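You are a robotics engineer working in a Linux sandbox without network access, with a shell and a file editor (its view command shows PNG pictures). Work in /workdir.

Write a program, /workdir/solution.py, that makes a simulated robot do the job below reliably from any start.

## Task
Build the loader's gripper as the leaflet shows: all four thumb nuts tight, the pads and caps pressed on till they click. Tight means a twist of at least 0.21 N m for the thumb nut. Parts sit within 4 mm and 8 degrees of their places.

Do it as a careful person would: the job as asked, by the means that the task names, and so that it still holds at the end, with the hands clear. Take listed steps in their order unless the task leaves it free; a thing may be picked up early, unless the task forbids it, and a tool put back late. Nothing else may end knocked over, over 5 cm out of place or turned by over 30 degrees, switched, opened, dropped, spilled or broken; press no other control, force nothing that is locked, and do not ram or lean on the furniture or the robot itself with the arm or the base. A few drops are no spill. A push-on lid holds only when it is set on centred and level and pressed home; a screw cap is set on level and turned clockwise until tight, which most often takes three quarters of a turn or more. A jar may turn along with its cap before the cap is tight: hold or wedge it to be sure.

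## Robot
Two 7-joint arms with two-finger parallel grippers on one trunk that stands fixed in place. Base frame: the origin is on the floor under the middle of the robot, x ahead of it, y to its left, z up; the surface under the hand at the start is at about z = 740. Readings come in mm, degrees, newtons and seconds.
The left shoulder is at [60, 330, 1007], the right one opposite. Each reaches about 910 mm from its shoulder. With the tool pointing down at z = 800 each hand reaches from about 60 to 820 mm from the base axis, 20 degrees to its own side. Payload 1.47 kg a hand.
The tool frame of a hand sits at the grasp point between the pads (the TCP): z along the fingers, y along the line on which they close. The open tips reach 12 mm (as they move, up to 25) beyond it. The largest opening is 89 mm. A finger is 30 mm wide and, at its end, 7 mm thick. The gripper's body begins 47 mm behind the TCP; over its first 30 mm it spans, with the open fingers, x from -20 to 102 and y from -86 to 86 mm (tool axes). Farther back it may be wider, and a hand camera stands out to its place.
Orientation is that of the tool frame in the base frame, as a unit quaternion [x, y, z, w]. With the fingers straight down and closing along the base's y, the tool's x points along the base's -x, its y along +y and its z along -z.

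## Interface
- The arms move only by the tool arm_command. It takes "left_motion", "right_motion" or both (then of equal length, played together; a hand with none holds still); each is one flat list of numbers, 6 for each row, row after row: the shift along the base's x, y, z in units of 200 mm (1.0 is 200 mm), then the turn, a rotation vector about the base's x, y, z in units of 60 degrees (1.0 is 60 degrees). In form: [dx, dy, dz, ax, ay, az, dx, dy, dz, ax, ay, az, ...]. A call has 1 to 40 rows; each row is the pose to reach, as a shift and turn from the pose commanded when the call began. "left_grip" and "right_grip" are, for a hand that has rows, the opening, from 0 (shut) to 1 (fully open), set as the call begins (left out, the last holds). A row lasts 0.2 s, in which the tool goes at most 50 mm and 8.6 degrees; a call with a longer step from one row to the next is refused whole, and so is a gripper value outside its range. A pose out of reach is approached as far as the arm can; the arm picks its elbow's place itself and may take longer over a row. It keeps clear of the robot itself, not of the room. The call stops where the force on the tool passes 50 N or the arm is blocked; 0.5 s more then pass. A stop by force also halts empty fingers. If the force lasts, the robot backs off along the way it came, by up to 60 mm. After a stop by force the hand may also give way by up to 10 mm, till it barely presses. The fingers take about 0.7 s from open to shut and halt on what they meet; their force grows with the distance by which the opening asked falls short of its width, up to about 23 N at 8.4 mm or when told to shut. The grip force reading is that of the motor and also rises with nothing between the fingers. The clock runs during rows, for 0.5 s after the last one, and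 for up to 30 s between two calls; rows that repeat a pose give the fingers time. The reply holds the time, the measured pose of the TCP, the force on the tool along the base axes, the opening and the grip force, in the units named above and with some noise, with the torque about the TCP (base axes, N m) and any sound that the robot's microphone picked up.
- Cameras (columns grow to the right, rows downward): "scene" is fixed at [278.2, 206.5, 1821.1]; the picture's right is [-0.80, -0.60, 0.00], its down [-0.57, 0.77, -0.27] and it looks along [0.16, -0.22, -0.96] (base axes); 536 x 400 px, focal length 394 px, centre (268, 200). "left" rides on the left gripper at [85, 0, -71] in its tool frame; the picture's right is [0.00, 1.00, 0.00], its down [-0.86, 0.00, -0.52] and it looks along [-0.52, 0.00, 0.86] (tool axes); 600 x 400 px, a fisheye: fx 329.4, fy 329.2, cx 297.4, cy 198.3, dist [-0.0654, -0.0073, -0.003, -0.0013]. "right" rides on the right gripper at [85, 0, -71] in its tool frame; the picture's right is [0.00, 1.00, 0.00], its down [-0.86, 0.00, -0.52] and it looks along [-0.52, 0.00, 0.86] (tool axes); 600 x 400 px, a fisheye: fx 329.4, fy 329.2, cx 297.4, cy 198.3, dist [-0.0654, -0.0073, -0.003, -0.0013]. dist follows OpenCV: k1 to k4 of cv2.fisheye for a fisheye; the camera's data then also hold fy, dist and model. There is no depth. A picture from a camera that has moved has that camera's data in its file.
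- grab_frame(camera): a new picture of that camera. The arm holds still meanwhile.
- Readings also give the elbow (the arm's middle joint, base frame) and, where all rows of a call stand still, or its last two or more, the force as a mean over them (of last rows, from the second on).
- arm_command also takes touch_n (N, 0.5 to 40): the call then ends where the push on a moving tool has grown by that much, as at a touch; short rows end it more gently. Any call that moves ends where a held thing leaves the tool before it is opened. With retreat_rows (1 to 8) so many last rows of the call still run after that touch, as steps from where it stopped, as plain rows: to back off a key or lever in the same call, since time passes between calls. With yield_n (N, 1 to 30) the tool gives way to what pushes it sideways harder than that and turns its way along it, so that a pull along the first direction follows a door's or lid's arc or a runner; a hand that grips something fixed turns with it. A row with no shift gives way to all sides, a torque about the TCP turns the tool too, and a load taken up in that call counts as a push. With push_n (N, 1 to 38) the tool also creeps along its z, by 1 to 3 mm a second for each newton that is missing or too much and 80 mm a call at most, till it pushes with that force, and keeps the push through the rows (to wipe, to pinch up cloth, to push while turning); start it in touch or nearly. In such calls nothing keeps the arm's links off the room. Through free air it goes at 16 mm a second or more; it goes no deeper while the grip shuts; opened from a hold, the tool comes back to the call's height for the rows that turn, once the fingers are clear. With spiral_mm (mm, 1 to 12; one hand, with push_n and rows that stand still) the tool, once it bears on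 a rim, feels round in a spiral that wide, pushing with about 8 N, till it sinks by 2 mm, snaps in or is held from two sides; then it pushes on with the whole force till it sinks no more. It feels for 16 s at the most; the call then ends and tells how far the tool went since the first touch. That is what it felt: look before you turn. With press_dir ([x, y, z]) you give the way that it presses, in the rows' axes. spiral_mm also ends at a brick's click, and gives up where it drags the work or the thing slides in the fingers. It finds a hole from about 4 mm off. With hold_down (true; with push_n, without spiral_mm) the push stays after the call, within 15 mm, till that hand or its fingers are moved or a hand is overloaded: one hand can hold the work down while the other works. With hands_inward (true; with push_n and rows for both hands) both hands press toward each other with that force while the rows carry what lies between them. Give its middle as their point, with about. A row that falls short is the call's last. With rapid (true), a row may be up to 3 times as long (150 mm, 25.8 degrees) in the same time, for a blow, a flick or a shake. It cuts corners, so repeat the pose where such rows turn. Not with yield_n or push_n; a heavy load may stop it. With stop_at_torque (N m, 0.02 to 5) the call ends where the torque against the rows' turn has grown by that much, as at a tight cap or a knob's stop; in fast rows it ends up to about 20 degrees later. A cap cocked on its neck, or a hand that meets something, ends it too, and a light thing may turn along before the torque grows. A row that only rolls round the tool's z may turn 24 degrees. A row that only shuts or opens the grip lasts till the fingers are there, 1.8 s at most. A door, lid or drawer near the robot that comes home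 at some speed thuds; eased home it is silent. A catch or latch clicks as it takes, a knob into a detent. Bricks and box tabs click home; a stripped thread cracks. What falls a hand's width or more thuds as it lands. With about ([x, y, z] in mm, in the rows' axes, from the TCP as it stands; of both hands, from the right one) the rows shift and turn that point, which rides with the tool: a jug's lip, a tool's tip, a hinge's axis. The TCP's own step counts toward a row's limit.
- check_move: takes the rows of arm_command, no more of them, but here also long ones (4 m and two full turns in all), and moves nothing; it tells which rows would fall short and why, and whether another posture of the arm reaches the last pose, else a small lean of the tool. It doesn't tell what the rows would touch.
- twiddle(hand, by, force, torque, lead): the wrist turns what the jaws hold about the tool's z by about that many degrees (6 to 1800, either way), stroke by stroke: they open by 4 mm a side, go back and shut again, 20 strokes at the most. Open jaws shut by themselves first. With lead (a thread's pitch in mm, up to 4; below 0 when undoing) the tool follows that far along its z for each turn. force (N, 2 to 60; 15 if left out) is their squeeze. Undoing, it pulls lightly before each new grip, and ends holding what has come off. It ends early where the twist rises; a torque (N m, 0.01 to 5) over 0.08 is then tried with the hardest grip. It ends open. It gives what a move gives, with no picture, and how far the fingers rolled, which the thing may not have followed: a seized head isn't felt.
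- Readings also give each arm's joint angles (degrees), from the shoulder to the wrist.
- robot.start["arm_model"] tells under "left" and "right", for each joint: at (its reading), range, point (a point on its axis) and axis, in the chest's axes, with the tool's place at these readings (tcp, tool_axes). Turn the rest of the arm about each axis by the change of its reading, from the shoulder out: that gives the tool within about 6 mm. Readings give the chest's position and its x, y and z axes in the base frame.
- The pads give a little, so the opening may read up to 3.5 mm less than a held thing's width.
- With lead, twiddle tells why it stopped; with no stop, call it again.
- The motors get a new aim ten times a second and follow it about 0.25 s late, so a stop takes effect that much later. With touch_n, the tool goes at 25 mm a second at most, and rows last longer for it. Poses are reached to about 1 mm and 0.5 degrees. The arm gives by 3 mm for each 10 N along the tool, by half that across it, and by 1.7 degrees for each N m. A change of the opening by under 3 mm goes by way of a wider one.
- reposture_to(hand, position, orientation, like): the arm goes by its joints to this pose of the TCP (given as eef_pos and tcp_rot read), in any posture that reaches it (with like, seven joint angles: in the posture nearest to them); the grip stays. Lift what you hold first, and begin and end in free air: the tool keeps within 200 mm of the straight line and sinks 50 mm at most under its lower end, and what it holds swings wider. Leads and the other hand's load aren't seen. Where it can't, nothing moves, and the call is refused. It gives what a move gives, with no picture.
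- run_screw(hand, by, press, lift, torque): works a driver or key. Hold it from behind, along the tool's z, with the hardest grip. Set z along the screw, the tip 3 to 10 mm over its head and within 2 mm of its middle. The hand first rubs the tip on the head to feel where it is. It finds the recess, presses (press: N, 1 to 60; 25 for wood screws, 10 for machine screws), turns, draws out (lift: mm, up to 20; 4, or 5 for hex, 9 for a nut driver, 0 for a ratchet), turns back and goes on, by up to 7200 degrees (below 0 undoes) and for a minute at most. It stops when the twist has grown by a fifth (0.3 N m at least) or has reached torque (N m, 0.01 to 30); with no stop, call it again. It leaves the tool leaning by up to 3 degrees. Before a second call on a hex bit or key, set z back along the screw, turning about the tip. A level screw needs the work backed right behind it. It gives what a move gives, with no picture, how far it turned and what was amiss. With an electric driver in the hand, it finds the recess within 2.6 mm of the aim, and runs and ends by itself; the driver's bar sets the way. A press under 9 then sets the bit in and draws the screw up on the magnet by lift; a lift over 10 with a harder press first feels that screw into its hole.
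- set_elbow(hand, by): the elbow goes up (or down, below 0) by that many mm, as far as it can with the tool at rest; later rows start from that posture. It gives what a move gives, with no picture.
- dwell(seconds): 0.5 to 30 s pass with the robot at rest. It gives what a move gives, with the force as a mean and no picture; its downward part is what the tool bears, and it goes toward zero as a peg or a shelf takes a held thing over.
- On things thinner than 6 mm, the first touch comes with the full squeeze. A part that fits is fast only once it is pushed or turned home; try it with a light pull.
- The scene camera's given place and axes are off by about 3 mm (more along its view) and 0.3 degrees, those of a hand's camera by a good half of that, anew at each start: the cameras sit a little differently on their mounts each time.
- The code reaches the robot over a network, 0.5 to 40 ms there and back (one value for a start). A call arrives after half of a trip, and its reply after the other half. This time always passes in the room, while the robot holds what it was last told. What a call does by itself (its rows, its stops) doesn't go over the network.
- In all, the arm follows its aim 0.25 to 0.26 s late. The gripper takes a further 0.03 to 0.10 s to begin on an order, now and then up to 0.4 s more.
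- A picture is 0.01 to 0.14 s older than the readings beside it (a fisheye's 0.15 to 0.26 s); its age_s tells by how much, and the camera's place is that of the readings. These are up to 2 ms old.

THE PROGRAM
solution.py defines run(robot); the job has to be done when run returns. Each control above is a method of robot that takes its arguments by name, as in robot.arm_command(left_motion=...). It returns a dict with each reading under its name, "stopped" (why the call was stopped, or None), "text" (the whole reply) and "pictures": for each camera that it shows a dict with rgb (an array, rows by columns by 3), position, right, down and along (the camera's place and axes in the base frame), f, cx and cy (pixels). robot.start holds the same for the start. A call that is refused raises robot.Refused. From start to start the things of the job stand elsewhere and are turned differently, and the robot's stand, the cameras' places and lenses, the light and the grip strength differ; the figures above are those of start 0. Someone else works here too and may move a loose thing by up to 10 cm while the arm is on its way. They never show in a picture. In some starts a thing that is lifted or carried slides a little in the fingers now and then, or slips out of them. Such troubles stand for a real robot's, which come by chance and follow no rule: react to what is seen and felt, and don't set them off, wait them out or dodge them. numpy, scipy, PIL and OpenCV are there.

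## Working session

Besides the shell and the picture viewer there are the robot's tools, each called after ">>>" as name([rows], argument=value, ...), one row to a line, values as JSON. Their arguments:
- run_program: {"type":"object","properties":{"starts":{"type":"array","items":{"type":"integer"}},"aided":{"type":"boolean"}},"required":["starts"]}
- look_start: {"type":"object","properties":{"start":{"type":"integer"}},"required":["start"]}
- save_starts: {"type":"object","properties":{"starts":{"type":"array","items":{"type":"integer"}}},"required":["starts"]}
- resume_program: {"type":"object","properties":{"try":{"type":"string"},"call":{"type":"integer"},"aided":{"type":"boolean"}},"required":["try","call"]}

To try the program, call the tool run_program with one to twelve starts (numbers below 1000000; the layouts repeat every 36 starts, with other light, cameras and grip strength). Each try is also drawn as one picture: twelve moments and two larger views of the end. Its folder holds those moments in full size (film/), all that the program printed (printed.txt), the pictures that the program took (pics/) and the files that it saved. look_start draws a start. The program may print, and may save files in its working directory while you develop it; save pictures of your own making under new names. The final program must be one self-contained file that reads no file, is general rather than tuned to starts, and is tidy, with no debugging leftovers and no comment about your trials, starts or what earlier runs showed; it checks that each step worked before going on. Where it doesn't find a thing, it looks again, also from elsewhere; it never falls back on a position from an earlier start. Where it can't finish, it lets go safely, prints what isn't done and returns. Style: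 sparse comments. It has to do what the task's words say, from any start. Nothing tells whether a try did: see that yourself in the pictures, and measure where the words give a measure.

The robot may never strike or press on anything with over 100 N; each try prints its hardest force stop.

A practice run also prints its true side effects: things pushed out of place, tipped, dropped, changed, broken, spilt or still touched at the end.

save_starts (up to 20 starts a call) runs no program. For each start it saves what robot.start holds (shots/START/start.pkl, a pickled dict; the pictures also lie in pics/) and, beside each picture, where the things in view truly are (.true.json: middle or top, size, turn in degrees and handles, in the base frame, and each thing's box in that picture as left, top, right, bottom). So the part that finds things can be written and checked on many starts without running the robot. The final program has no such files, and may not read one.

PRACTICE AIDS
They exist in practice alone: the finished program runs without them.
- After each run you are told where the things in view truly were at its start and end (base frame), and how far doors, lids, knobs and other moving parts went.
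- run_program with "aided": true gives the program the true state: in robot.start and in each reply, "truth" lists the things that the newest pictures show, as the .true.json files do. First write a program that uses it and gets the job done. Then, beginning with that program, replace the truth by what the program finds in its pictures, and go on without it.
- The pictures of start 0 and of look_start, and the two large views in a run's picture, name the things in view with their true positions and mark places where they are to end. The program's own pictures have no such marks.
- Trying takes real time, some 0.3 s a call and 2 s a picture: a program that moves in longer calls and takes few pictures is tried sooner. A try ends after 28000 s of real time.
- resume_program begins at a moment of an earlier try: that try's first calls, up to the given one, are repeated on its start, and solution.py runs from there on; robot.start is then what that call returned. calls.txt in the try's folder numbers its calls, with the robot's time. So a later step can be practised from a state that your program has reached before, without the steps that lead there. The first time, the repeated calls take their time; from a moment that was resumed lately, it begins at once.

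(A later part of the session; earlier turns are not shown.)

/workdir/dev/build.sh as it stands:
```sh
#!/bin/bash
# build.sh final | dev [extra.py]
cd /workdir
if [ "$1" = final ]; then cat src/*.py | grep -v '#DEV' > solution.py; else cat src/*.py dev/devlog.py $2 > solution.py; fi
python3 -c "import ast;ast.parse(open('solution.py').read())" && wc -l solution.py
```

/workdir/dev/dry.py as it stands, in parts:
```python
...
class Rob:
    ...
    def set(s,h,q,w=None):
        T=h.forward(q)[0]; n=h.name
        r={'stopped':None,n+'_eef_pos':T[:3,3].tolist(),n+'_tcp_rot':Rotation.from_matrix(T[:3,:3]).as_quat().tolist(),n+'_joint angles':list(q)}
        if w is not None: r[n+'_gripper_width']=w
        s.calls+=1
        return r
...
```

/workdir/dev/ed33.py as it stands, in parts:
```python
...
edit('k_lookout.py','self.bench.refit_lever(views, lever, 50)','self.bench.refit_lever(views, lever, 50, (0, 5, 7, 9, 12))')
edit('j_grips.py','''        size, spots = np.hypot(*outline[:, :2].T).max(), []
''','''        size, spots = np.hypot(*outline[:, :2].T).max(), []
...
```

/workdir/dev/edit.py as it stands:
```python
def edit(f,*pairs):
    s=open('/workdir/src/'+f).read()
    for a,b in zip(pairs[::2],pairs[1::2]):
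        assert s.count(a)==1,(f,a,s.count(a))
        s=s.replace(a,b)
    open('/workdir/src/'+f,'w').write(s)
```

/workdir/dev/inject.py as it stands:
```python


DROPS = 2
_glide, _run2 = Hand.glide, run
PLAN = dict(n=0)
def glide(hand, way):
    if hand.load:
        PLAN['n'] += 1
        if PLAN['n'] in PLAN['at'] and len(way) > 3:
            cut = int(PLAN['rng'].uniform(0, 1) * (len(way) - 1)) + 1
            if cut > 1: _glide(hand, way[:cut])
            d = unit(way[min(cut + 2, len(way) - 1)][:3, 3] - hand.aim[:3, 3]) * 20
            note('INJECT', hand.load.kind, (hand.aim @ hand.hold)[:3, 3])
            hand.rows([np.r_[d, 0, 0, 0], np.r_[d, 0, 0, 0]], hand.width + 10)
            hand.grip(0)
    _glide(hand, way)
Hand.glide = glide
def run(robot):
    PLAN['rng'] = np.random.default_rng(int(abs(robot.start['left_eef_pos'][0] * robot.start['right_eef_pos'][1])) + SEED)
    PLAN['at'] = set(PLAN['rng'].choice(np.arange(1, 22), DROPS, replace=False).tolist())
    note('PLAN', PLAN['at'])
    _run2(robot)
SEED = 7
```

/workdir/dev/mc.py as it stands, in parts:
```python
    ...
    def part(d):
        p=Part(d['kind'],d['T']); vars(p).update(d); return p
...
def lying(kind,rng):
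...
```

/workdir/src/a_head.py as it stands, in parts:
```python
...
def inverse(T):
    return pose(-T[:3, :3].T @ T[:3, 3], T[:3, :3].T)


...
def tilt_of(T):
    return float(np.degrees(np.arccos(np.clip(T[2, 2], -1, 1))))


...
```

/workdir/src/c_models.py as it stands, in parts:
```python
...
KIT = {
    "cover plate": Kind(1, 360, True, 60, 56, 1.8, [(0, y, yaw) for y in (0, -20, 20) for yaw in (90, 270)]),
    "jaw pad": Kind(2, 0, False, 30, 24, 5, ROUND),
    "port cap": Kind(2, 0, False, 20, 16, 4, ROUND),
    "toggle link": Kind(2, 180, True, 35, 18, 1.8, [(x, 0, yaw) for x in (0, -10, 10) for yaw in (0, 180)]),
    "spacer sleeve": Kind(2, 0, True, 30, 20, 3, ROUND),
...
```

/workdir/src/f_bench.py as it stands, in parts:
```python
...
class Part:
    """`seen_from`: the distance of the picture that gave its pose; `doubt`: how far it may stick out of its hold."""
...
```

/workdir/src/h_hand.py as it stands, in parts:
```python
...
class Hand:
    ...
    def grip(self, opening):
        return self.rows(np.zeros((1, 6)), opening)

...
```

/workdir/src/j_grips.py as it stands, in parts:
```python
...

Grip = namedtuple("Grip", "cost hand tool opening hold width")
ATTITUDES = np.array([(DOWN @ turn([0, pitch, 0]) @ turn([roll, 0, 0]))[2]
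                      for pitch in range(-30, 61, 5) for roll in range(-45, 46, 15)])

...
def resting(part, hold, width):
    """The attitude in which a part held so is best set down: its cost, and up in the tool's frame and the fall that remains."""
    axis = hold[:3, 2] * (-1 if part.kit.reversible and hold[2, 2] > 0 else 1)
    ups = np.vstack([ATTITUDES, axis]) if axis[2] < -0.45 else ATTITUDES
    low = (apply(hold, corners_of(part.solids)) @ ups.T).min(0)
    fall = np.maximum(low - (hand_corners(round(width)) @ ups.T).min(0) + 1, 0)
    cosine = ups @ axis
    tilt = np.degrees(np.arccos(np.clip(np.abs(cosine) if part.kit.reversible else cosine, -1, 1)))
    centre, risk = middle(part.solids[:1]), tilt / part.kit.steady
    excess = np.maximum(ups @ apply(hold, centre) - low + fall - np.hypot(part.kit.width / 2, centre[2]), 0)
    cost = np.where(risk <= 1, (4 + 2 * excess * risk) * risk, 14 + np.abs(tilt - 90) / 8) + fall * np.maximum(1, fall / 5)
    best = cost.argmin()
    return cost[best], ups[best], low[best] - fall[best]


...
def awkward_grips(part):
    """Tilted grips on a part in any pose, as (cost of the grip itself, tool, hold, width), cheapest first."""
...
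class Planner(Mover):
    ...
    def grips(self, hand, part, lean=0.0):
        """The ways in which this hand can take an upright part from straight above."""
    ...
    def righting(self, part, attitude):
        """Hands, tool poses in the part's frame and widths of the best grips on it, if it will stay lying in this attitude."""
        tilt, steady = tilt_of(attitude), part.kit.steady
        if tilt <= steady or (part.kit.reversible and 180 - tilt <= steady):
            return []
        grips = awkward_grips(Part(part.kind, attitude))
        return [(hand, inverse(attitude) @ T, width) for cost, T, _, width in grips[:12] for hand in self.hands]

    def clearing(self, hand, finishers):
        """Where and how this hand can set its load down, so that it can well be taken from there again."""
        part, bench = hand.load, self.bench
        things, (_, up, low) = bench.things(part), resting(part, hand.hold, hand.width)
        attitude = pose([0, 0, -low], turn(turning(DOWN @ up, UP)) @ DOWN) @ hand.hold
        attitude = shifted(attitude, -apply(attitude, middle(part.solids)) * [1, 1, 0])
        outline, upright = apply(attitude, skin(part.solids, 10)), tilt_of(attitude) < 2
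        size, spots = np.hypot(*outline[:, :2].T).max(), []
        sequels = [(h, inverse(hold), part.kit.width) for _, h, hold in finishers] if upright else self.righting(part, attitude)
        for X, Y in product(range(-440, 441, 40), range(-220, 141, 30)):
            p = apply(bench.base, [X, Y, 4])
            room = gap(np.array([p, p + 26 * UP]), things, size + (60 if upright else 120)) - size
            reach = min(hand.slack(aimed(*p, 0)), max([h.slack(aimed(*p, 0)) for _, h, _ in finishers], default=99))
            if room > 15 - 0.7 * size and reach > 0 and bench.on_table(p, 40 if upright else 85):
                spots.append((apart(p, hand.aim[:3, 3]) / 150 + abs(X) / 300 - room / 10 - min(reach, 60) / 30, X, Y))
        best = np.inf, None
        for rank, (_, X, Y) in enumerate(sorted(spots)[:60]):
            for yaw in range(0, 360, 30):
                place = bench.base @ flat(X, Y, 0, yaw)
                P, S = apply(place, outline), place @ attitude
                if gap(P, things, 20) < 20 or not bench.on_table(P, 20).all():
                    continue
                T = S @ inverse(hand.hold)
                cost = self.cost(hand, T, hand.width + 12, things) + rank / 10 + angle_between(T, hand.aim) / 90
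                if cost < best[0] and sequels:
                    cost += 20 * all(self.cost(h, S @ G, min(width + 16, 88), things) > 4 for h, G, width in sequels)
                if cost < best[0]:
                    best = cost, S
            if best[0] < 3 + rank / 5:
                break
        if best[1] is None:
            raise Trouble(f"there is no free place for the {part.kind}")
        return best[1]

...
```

```bash
cd /workdir; cp old/solution_032.py solution.py; grep -v "^  #" runs/034_start11244/log.txt | cut -c1-170; echo; wc -l /tmp/a.txt; grep -vE "^ok.* x[012]" /tmp/a.txt | cut -c1-400
```

```text
lever [-0.1, 36.33] -1.05 0.22 0
lever [0.74, 37.05] -40.09 0.41 0
lever [0.75, 35.49] -41.61 0.85 9
lever [1.0, -35.14] 0.19 0.84 0
== 262 toggle link real 808.03 cpu 14.32
hunt toggle link []
lever [0.94, 36.94] -40.2 0.39 0
lever [0.94, 36.94] -40.2 0.39 0
lever [0.85, 35.42] -41.63 0.85 9
lever [1.01, -35.14] 0.18 0.84 0
suspect [554.13, -18.19, 772.0]
likely toggle link 0.75
pose toggle link [550.13, -23.53, 796.93] 40.89 0.89 967 [(41, 430), (139, 429), (139, 429), (41, 428), (56, 55), (124, 53), (44, -19), (136, -21)]
neighbour toggle link [547.91, -20.28, 792.39]
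pre toggle link [547.73, -19.25, 792.39] [-0.18, 1.03, 0.0] -53.76
clearing [544.02, 285.71, 743.19] 5.89 tool 35.0
SET 0.0
hunt toggle link [array([544.33150609, 285.18087294, 749.15806823])]
new port cap [635.99, 234.79, 740.0] 0.0 0.79 0.82 0
new port cap [506.3, 309.19, 740.0] 0.0 0.78 0.76 0
new toggle link [544.61, 285.83, 740.0] 119.85 0.92 0.92 0
straighten 94.29
lever [-0.59, 35.81] -5.18 0.85 0
lever [0.33, -34.73] 0.2 0.86 0
straighten 11.18
lever [-0.45, 35.87] -5.21 0.84 0
lever [-0.22, -36.79] 5.22 0.85 0
pins 44.01
choose toggle link [544.46, 285.51, 740.0] left True 0.05 34 tilt 0.0
pre toggle link [544.41, 285.34, 740.0] [-0.05, -0.17, 0.0] 120.03
hold [-0.6, 0.3, 26.51] [0.0, 0.0, 27.1] [-0.09, 0.07, 0.09]
SEAT toggle link -0.31
lever [-0.66, 35.57] -5.01 0.8 0
lever [-0.47, -36.82] 5.28 0.84 0
seated toggle link [-0.63, 0.77, -0.03] [-50.93, 25.26] 36.07 0.85 474
== 352 toggle link real 1058.13 cpu 47.72
pins 44.59
choose toggle link [313.54, 44.79, 740.0] left True 0.85 34 tilt 0.0
pre toggle link [313.23, 45.56, 740.0] [-0.31, 0.77, 0.0] 91.73
hold [-0.74, 0.25, 27.72] [0.0, 0.0, 27.1] [-0.01, -0.12, -0.1]
SEAT toggle link -0.62
lever [-0.55, 35.59] -4.97 0.78 0
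lever [-0.83, -36.66] 5.05 0.83 0
seated toggle link [0.92, 1.01, -0.45] [-51.18, -25.46] -37.02 0.89 432

120 /tmp/a.txt
ok 69 L1 n15 port cap [ 696. -330.] tilt180 18s lying x7 ['port cap:r0deg [ 696. -330.]->[ 679. -334.] LYING1', 'port cap:r0deg [ 679. -334.]->[ 674. -339.] LYING3', 'port cap:r0deg [ 674. -339.]->[ 673. -345.] LYING5']
ok 154 L10 n15 port cap [ 652. -449.] tilt90 13s lying x6 ['port cap:r0deg [ 653. -437.]->[ 654. -413.] LYING1', 'port cap:r0deg [ 654. -413.]->[ 648. -414.] LYING3', 'port cap:r0deg [ 648. -414.]->[ 643. -419.] LYING5']
ok 160 L2 n15 port cap [ 721. -266.] tilt90 8s lying x3 ['port cap:r0deg [ 712. -274.]->[ 695. -351.] LYING1', 'port cap:r0deg [ 695. -351.]->[ 700. -356.] LYING3', 'port cap:r0deg [ 700. -356.]->[ 706. -357.] LYING5']
```

View /workdir/runs/034_start11244/film.png

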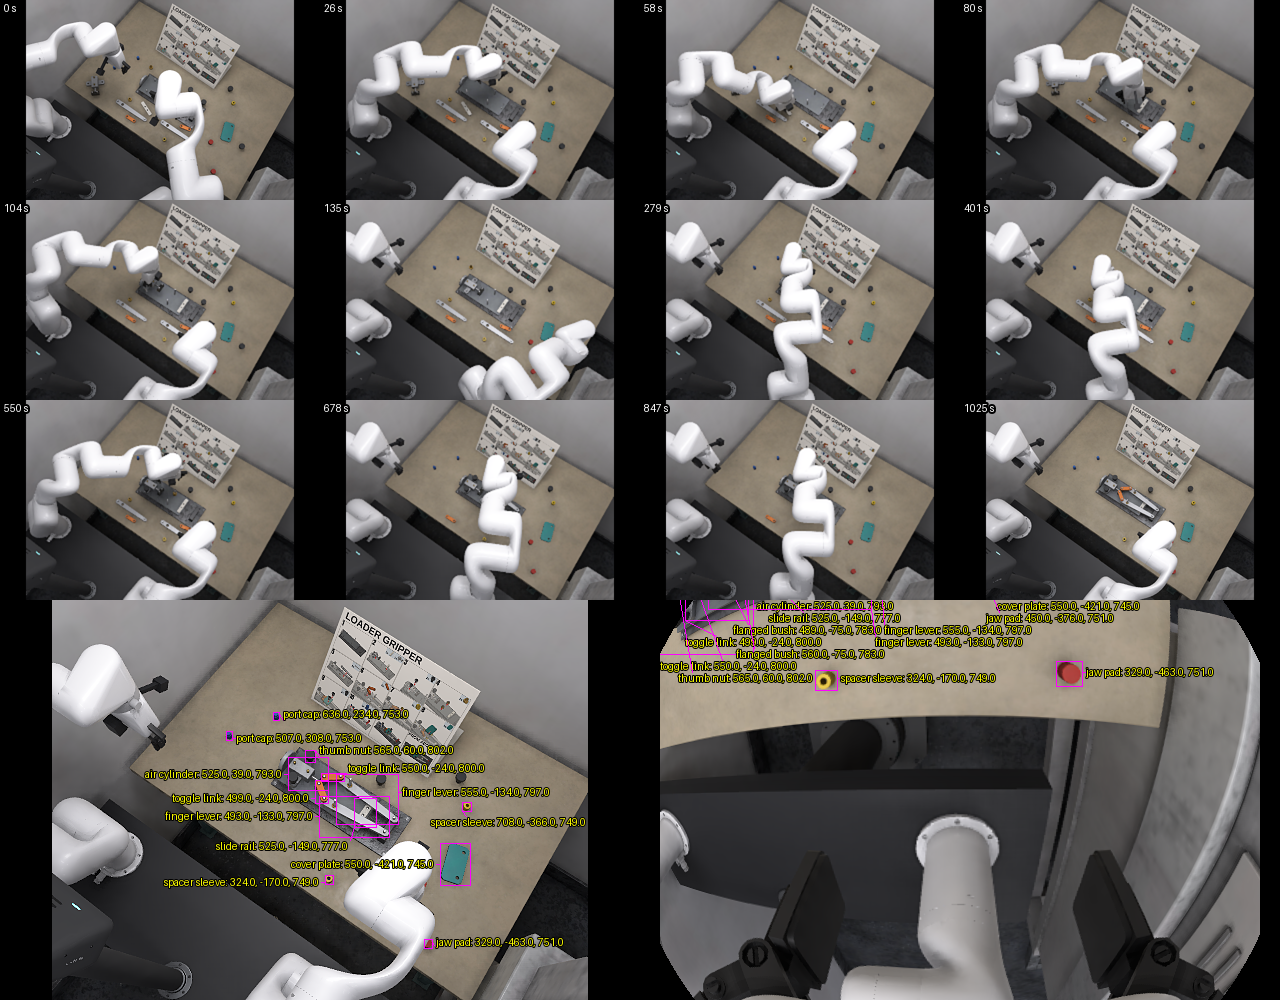

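```bash
cd /workdir/dev; cat > y10.py <<'E'
from mc import *
for kind in KIT:
  seen=set()
  for seed in range(25):
    L=lying(kind,np.random.default_rng(seed)); t=round(tilt_of(L)/5)*5
    if t<15 or t in seen: continue
    seen.add(t); part=Part(kind,L); A=awkward_grips(part); out=[]
    for c,T,hold,w in A:
        r,up,low=resting(part,hold,w); a=np.degrees(np.arccos(np.clip(up@hold[:3,2],-1,1))); a=min(a,180-a) if part.kit.reversible else a
        out.append((c,a<=part.kit.steady,round(180-tilt_of(T))))
        if len(out)>400: break
    good=[(round(c),t_) for c,ok,t_ in out if ok]; bad=[round(c) for c,ok,_ in out if not ok]
    print(kind,t,'upright:',len(good),good[:40:4],'| lying from',bad[:1])
E
OMP_NUM_THREADS=1 python3 y10.py
```

```text
cover plate 90 upright: 401 [(4, 15), (4, 15), (4, 15), (4, 0), (4, 0), (4, 15), (5, 15), (5, 15), (5, 15), (5, 15)] | lying from []
jaw pad 180 upright: 0 [] | lying from [20]
jaw pad 90 upright: 180 [(7, 15), (8, 15), (9, 45), (9, 37), (9, 16), (10, 45), (10, 60), (10, 45), (11, 30), (11, 16)] | lying from [16]
port cap 180 upright: 0 [] | lying from [20]
port cap 90 upright: 45 [(11, 60), (13, 60), (15, 30), (16, 15), (17, 45), (17, 61), (18, 30), (19, 16), (19, 45), (19, 45)] | lying from [16]
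toggle link 90 upright: 189 [(7, 0), (9, 60), (9, 0), (9, 30), (9, 45), (10, 60), (10, 5), (10, 30), (10, 30), (11, 5)] | lying from [16]
spacer sleeve 90 upright: 221 [(9, 60), (10, 30), (10, 60), (10, 37), (10, 45), (10, 15), (11, 37), (11, 45), (11, 60), (11, 37)] | lying from [16]
flanged bush 180 upright: 0 [] | lying from [21]
flanged bush 105 upright: 31 [(12, 60), (14, 60), (17, 61), (18, 60), (18, 15), (19, 45), (20, 30), (20, 45)] | lying from [17]
flanged bush 90 upright: 126 [(9, 0), (10, 60), (11, 30), (11, 5), (11, 60), (12, 45), (12, 45), (12, 60), (13, 5), (13, 15)] | lying from [16]
finger lever 90 upright: 401 [(6, 0), (7, 8), (7, 0), (7, 8), (7, 0), (8, 0), (8, 8), (8, 8), (8, 0), (8, 8)] | lying from []
air cylinder 90 upright: 283 [(8, 38), (8, 45), (9, 45), (9, 38), (9, 38), (9, 38), (10, 45), (10, 38), (10, 45), (10, 66)] | lying from [16]
air cylinder 150 upright: 0 [] | lying from [21]
slide rail 90 upright: 401 [(5, 15), (5, 15), (6, 30), (6, 15), (6, 15), (6, 15), (6, 15), (6, 15), (6, 30), (7, 30)] | lying from []
thumb nut 180 upright: 0 [] | lying from [20]
thumb nut 75 upright: 314 [(3, 15), (4, 15), (4, 15), (5, 30), (5, 30), (5, 16), (6, 16), (6, 30), (6, 45), (6, 30)] | lying from [16]
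thumb nut 90 upright: 142 [(5, 30), (6, 45), (6, 45), (7, 30), (7, 30), (7, 30), (8, 45), (8, 30), (9, 30), (9, 45)] | lying from [16]
```

```bash
cd /workdir/dev; cat > /tmp/ed.py <<'E'
from edit import edit
edit('j_grips.py','''Grip = namedtuple("Grip", "cost hand tool opening hold width")
''','''Grip = namedtuple("Grip", "cost hand tool opening hold width")
STILL_LYING = 14.0
''','14 + np.abs(tilt - 90) / 8)','STILL_LYING + np.abs(tilt - 90) / 8)',
'''        """Hands, tool poses in the part's frame and widths of the best grips on it, if it will stay lying in this attitude."""
''','''        """Grips, in the part's frame, that would stand it up if it stays lying so; each with the cost that it may add."""
''','''        grips = awkward_grips(Part(part.kind, attitude))
        return [(hand, inverse(attitude) @ T, width) for cost, T, _, width in grips[:12] for hand in self.hands]
''','''        return [Grip(min(STILL_LYING + 1.5 - cost, 6), hand, inverse(attitude) @ T, min(width + 16, 88), hold, width)
                for cost, T, hold, width in awkward_grips(Part(part.kind, attitude))[:12] if cost < STILL_LYING for hand in self.hands]
''','''        sequels = [(h, inverse(hold), part.kit.width) for _, h, hold in finishers] if upright else self.righting(part, attitude)
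''','''        sequels = [Grip(4, h, inverse(hold), part.kit.width + 16, hold, part.kit.width) for _, h, hold in finishers if upright]
        sequels += self.righting(part, attitude)
''','''all(self.cost(h, S @ G, min(width + 16, 88), things) > 4 for h, G, width in sequels)''','''all(self.cost(grip.hand, S @ grip.tool, grip.opening, things) > grip.cost for grip in sequels)''')
E
cp /tmp/ed.py ed33c.py; python3 ed33c.py; export OMP_NUM_THREADS=1; L=$(grep -v " x0" /tmp/a.txt | awk '{print $2}'); echo $L | wc -w; (timeout 500 python3 mcl.py $(echo $L | tr ' ' '\n' | awk 'NR%2') > /tmp/c.txt 2>&1 & timeout 500 python3 mcl.py 19 24 33 35 $(echo $L | tr ' ' '\n' | awk 'NR%2==0') > /tmp/d.txt 2>&1; wait); cat /tmp/c.txt /tmp/d.txt | sed 's/\[.[a-z].*//' | awk '{printf "%s %s %s%s %s %s | ", $1,$2,$5,$6,$(NF-2),$NF} END{print ""}'
```

```text
36
ok 43 jawpad 4s x1 | ok 45 portcap 6s x1 | ok 57 jawpad 6s x1 | ok 60 thumbnut 5s x1 | ok 63 portcap 7s x1 | ok 67 thumbnut 5s x1 | ok 69 portcap 9s x2 | ok 85 thumbnut 9s x2 | ok 89 portcap 4s x1 | ok 99 portcap 4s x1 | ok 121 jawpad 4s x1 | ok 126 thumbnut 5s x1 | ok 131 jawpad 4s x1 | ok 135 portcap 7s x1 | ok 139 thumbnut 5s x1 | ok 142 thumbnut 5s x1 | ok 149 thumbnut 9s x2 | ok 155 thumbnut 5s x1 | ok 19 thumbnut 8s x1 | ok 24 thumbnut 5s x1 | ok 33 thumbnut 4s x1 | ok 35 thumbnut 9s x2 | ok 44 flangedbush 7s x1 | ok 49 thumbnut 8s x2 | ok 59 portcap 6s x1 | ok 61 thumbnut 4s x1 | ok 65 thumbnut 4s x1 | ok 68 thumbnut 5s x1 | ok 73 thumbnut 5s x1 | ok 87 portcap 4s x1 | ok 97 jawpad 5s x1 | ok 107 jawpad 6s x1 | ok 123 jawpad 5s x1 | ok 128 jawpad 7s x1 | ok 132 flangedbush 5s x1 | ok 138 portcap 7s x1 | ok 140 jawpad 6s x1 | ok 148 jawpad 5s x1 | ok 154 portcap 5s x1 | ok 160 portcap 5s x1 | 
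```

```bash
cd /workdir/dev; export OMP_NUM_THREADS=1; (timeout 330 python3 mc.py plain $(seq 0 2 35) > /tmp/a.txt 2>&1 & timeout 330 python3 mc.py plain $(seq 1 2 35) > /tmp/b.txt 2>&1; wait); cat /tmp/a.txt /tmp/b.txt | wc -l; grep -hE "FAIL|TROUBLE|SHORT|ELBOW|LYING|Error" /tmp/a.txt /tmp/b.txt | cut -c1-300; (timeout 200 python3 mc.py fallen $(seq 1000 1200) > /tmp/c.txt 2>&1 & timeout 200 python3 mc.py moved $(seq 2000 2400) > /tmp/d.txt 2>&1; wait); for f in c d; do awk '{print $1}' /tmp/$f.txt | sort | uniq -c | tr '\n' ' '; echo; done; grep -hE "^FAIL|^CRASH" /tmp/c.txt /tmp/d.txt | cut -c1-500
```

```text
23
     15 easy      37 ok 
    109 easy      38 ok 
```

```bash
cd /workdir; dev/build.sh final; python3 dev/lint.py; diff old/solution_032.py solution.py; cp solution.py old/solution_035.py; rm -rf old/src_035; cp -r src old/src_035
```

```text
2162 solution.py
unused def run
145 []
515a516,523
> def fit_about(enough, views, solids, T, *settings):
>     """Like `fit`; with less than `enough` of the edges found, a clearly better match is sought a few mm around."""
>     hit = fit(views, solids, T, *settings)
>     shifts = np.vstack([circle(0, 0, 3.5, 6), circle(0, 0, 7, 12)]) if hit.support < enough else ()
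>     others = (fit(views, solids, shifted(T, np.r_[shift, 0]), *settings) for shift in shifts)
>     return max([hit] + [other for other in others if other.support > max(hit.support + 0.2, 0.6)], key=merit)
> 
> 
760c768
<         T, support, _ = fit([view], part.solids, part.T, part.play(5, 5), others, reaches)
---
>         T, support, _ = fit_about(0.7 * (far < 230), [view], part.solids, part.T, part.play(5, 5), others, reaches)
821,824c829,836
<     def refit_lever(self, views, lever, within):
<         """Find a fitted lever's swing, up to so many degrees from what it was; False if the pictures don't show it."""
<         hit = max((fit(views, lever.solids, lever.T @ flat(0, 0, 0, angle), (0.3, 0.3, 0, 0, 0, 2), self.things(lever),
<                        (4, 2, 1.5), pivot=lever.T[:3, 3]) for angle in range(-within, within + 1, 2)), key=merit)
---
>     def refit_lever(self, views, lever, within, rises=(0,)):
>         """Find a fitted lever's swing, up to so many degrees from what it was, with its tip tilted up by about one of `rises`."""
>         hits = []
>         for angle, rise in product(range(-within, within + 1, 2), rises):
>             T = flat(*lever.T[:2, 3], TABLE + 42 + rise / 5, heading(lever.T[:, 0]) + angle) @ pose([0, 0, 0], turn([0, -rise, 0]))
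>             spread = (0.3, 0.3, rise / 5, rise / 3, rise / 3, 2)
>             hits.append(fit(views, lever.solids, T, spread, self.things(lever), (4, 2, 1.5), pivot=T[:3, 3]))
>         hit = max(hits, key=merit)
1387a1400
> STILL_LYING = 14.0
1414c1427
<     cost = np.where(risk <= 1, (4 + 2 * excess * risk) * risk, 14 + np.abs(tilt - 90) / 8) + fall * np.maximum(1, fall / 5)
---
>     cost = np.where(risk <= 1, (4 + 2 * excess * risk) * risk, STILL_LYING + np.abs(tilt - 90) / 8) + fall * np.maximum(1, fall / 5)
1535a1549,1556
>     def righting(self, part, attitude):
>         """Grips, in the part's frame, that would stand it up if it stays lying so; each with the cost that it may add."""
>         tilt, steady = tilt_of(attitude), part.kit.steady
>         if tilt <= steady or (part.kit.reversible and 180 - tilt <= steady):
>             return []
>         return [Grip(min(STILL_LYING + 1.5 - cost, 6), hand, inverse(attitude) @ T, min(width + 16, 88), hold, width)
>                 for cost, T, hold, width in awkward_grips(Part(part.kind, attitude))[:12] if cost < STILL_LYING for hand in self.hands]
> 
1537c1558
<         """Where and how this hand can set its load down, so that a finisher can take it from there."""
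---
>         """Where and how this hand can set its load down, so that it can well be taken from there again."""
1543a1565,1566
>         sequels = [Grip(4, h, inverse(hold), part.kit.width + 16, hold, part.kit.width) for _, h, hold in finishers if upright]
>         sequels += self.righting(part, attitude)
1559,1560c1582,1583
<                 if cost < best[0] and upright and finishers:
<                     cost += 20 * all(self.cost(h, S @ inverse(hold), part.kit.width + 16, things) > 4 for _, h, hold in finishers)
---
>                 if cost < best[0] and sequels:
>                     cost += 20 * all(self.cost(grip.hand, S @ grip.tool, grip.opening, things) > grip.cost for grip in sequels)
1702,1703c1725,1727
<             if not self.bench.refit_lever(views, lever, 4):
<                 self.bench.refit_lever(views, lever, 50)
---
>             for within, rises in ((4, [0]), (50, [0]), (50, [6, 9, 12])):
>                 if self.bench.refit_lever(views, lever, within, rises):
>                     break
1810d1833
<         self.failed.pop()
1812a1836
>             self.failed.pop()
1814c1838
<             part.T = fit([view], part.solids, part.T, part.play(1.5, 2), bench.things()).T
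---
>             part.T = fit_about(0.5, [view], part.solids, part.T, part.play(1.5, 2), bench.things()).T
2016c2040,2041
<         shares = np.linspace(0, 1, min(int(abs(way[5])) + 3, 40))[1:]
---
>         # A lever that lies on the other one comes down only at the end of its swing.
>         shares = np.linspace(0, 1, min(int(np.linalg.norm(way[3:])) + 3, 40))[1:, None] ** [1, 1, 6, 6, 6, 1]
2023c2048
<         for lever in 3 * self.bench.levers():
---
>         for lever in 3 * sorted(self.bench.levers(), key=self.askew, reverse=True):
2029,2030c2054,2055
<     def attempt(self, step, trusting):
<         """One go at a step; False if the part isn't seen in its seat after it."""
---
>     def attempt(self, step, doubted):
>         """One go at a step; False if it only prepared the next. `doubted`: the pictures have denied the step before."""
2037c2062
<             part, hand, trusting = on_pin[0], self.busy(), True
---
>             part, hand, doubted = on_pin[0], self.busy(), True
2059c2084
<         if not bench.seated(views, part) and not trusting:
---
>         if not bench.seated(views, part) and not (on_pin and doubted):
2066c2091
<         self.failed, trouble, trusting = [], None, False
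---
>         self.failed, trouble, doubted = [], None, False
2075a2101,2102
>                     if any(self.askew(lever) > 15 and self.move_neighbour(lever, 10) for lever in self.bench.levers()):
>                         continue
2077c2104
<                 if self.attempt(step, trusting):
---
>                 if self.attempt(step, doubted):
2082c2109
<                 trouble, trusting = error, trusting or isinstance(error, Unseen)
---
>                 trouble, doubted = error, doubted or isinstance(error, Unseen)
```

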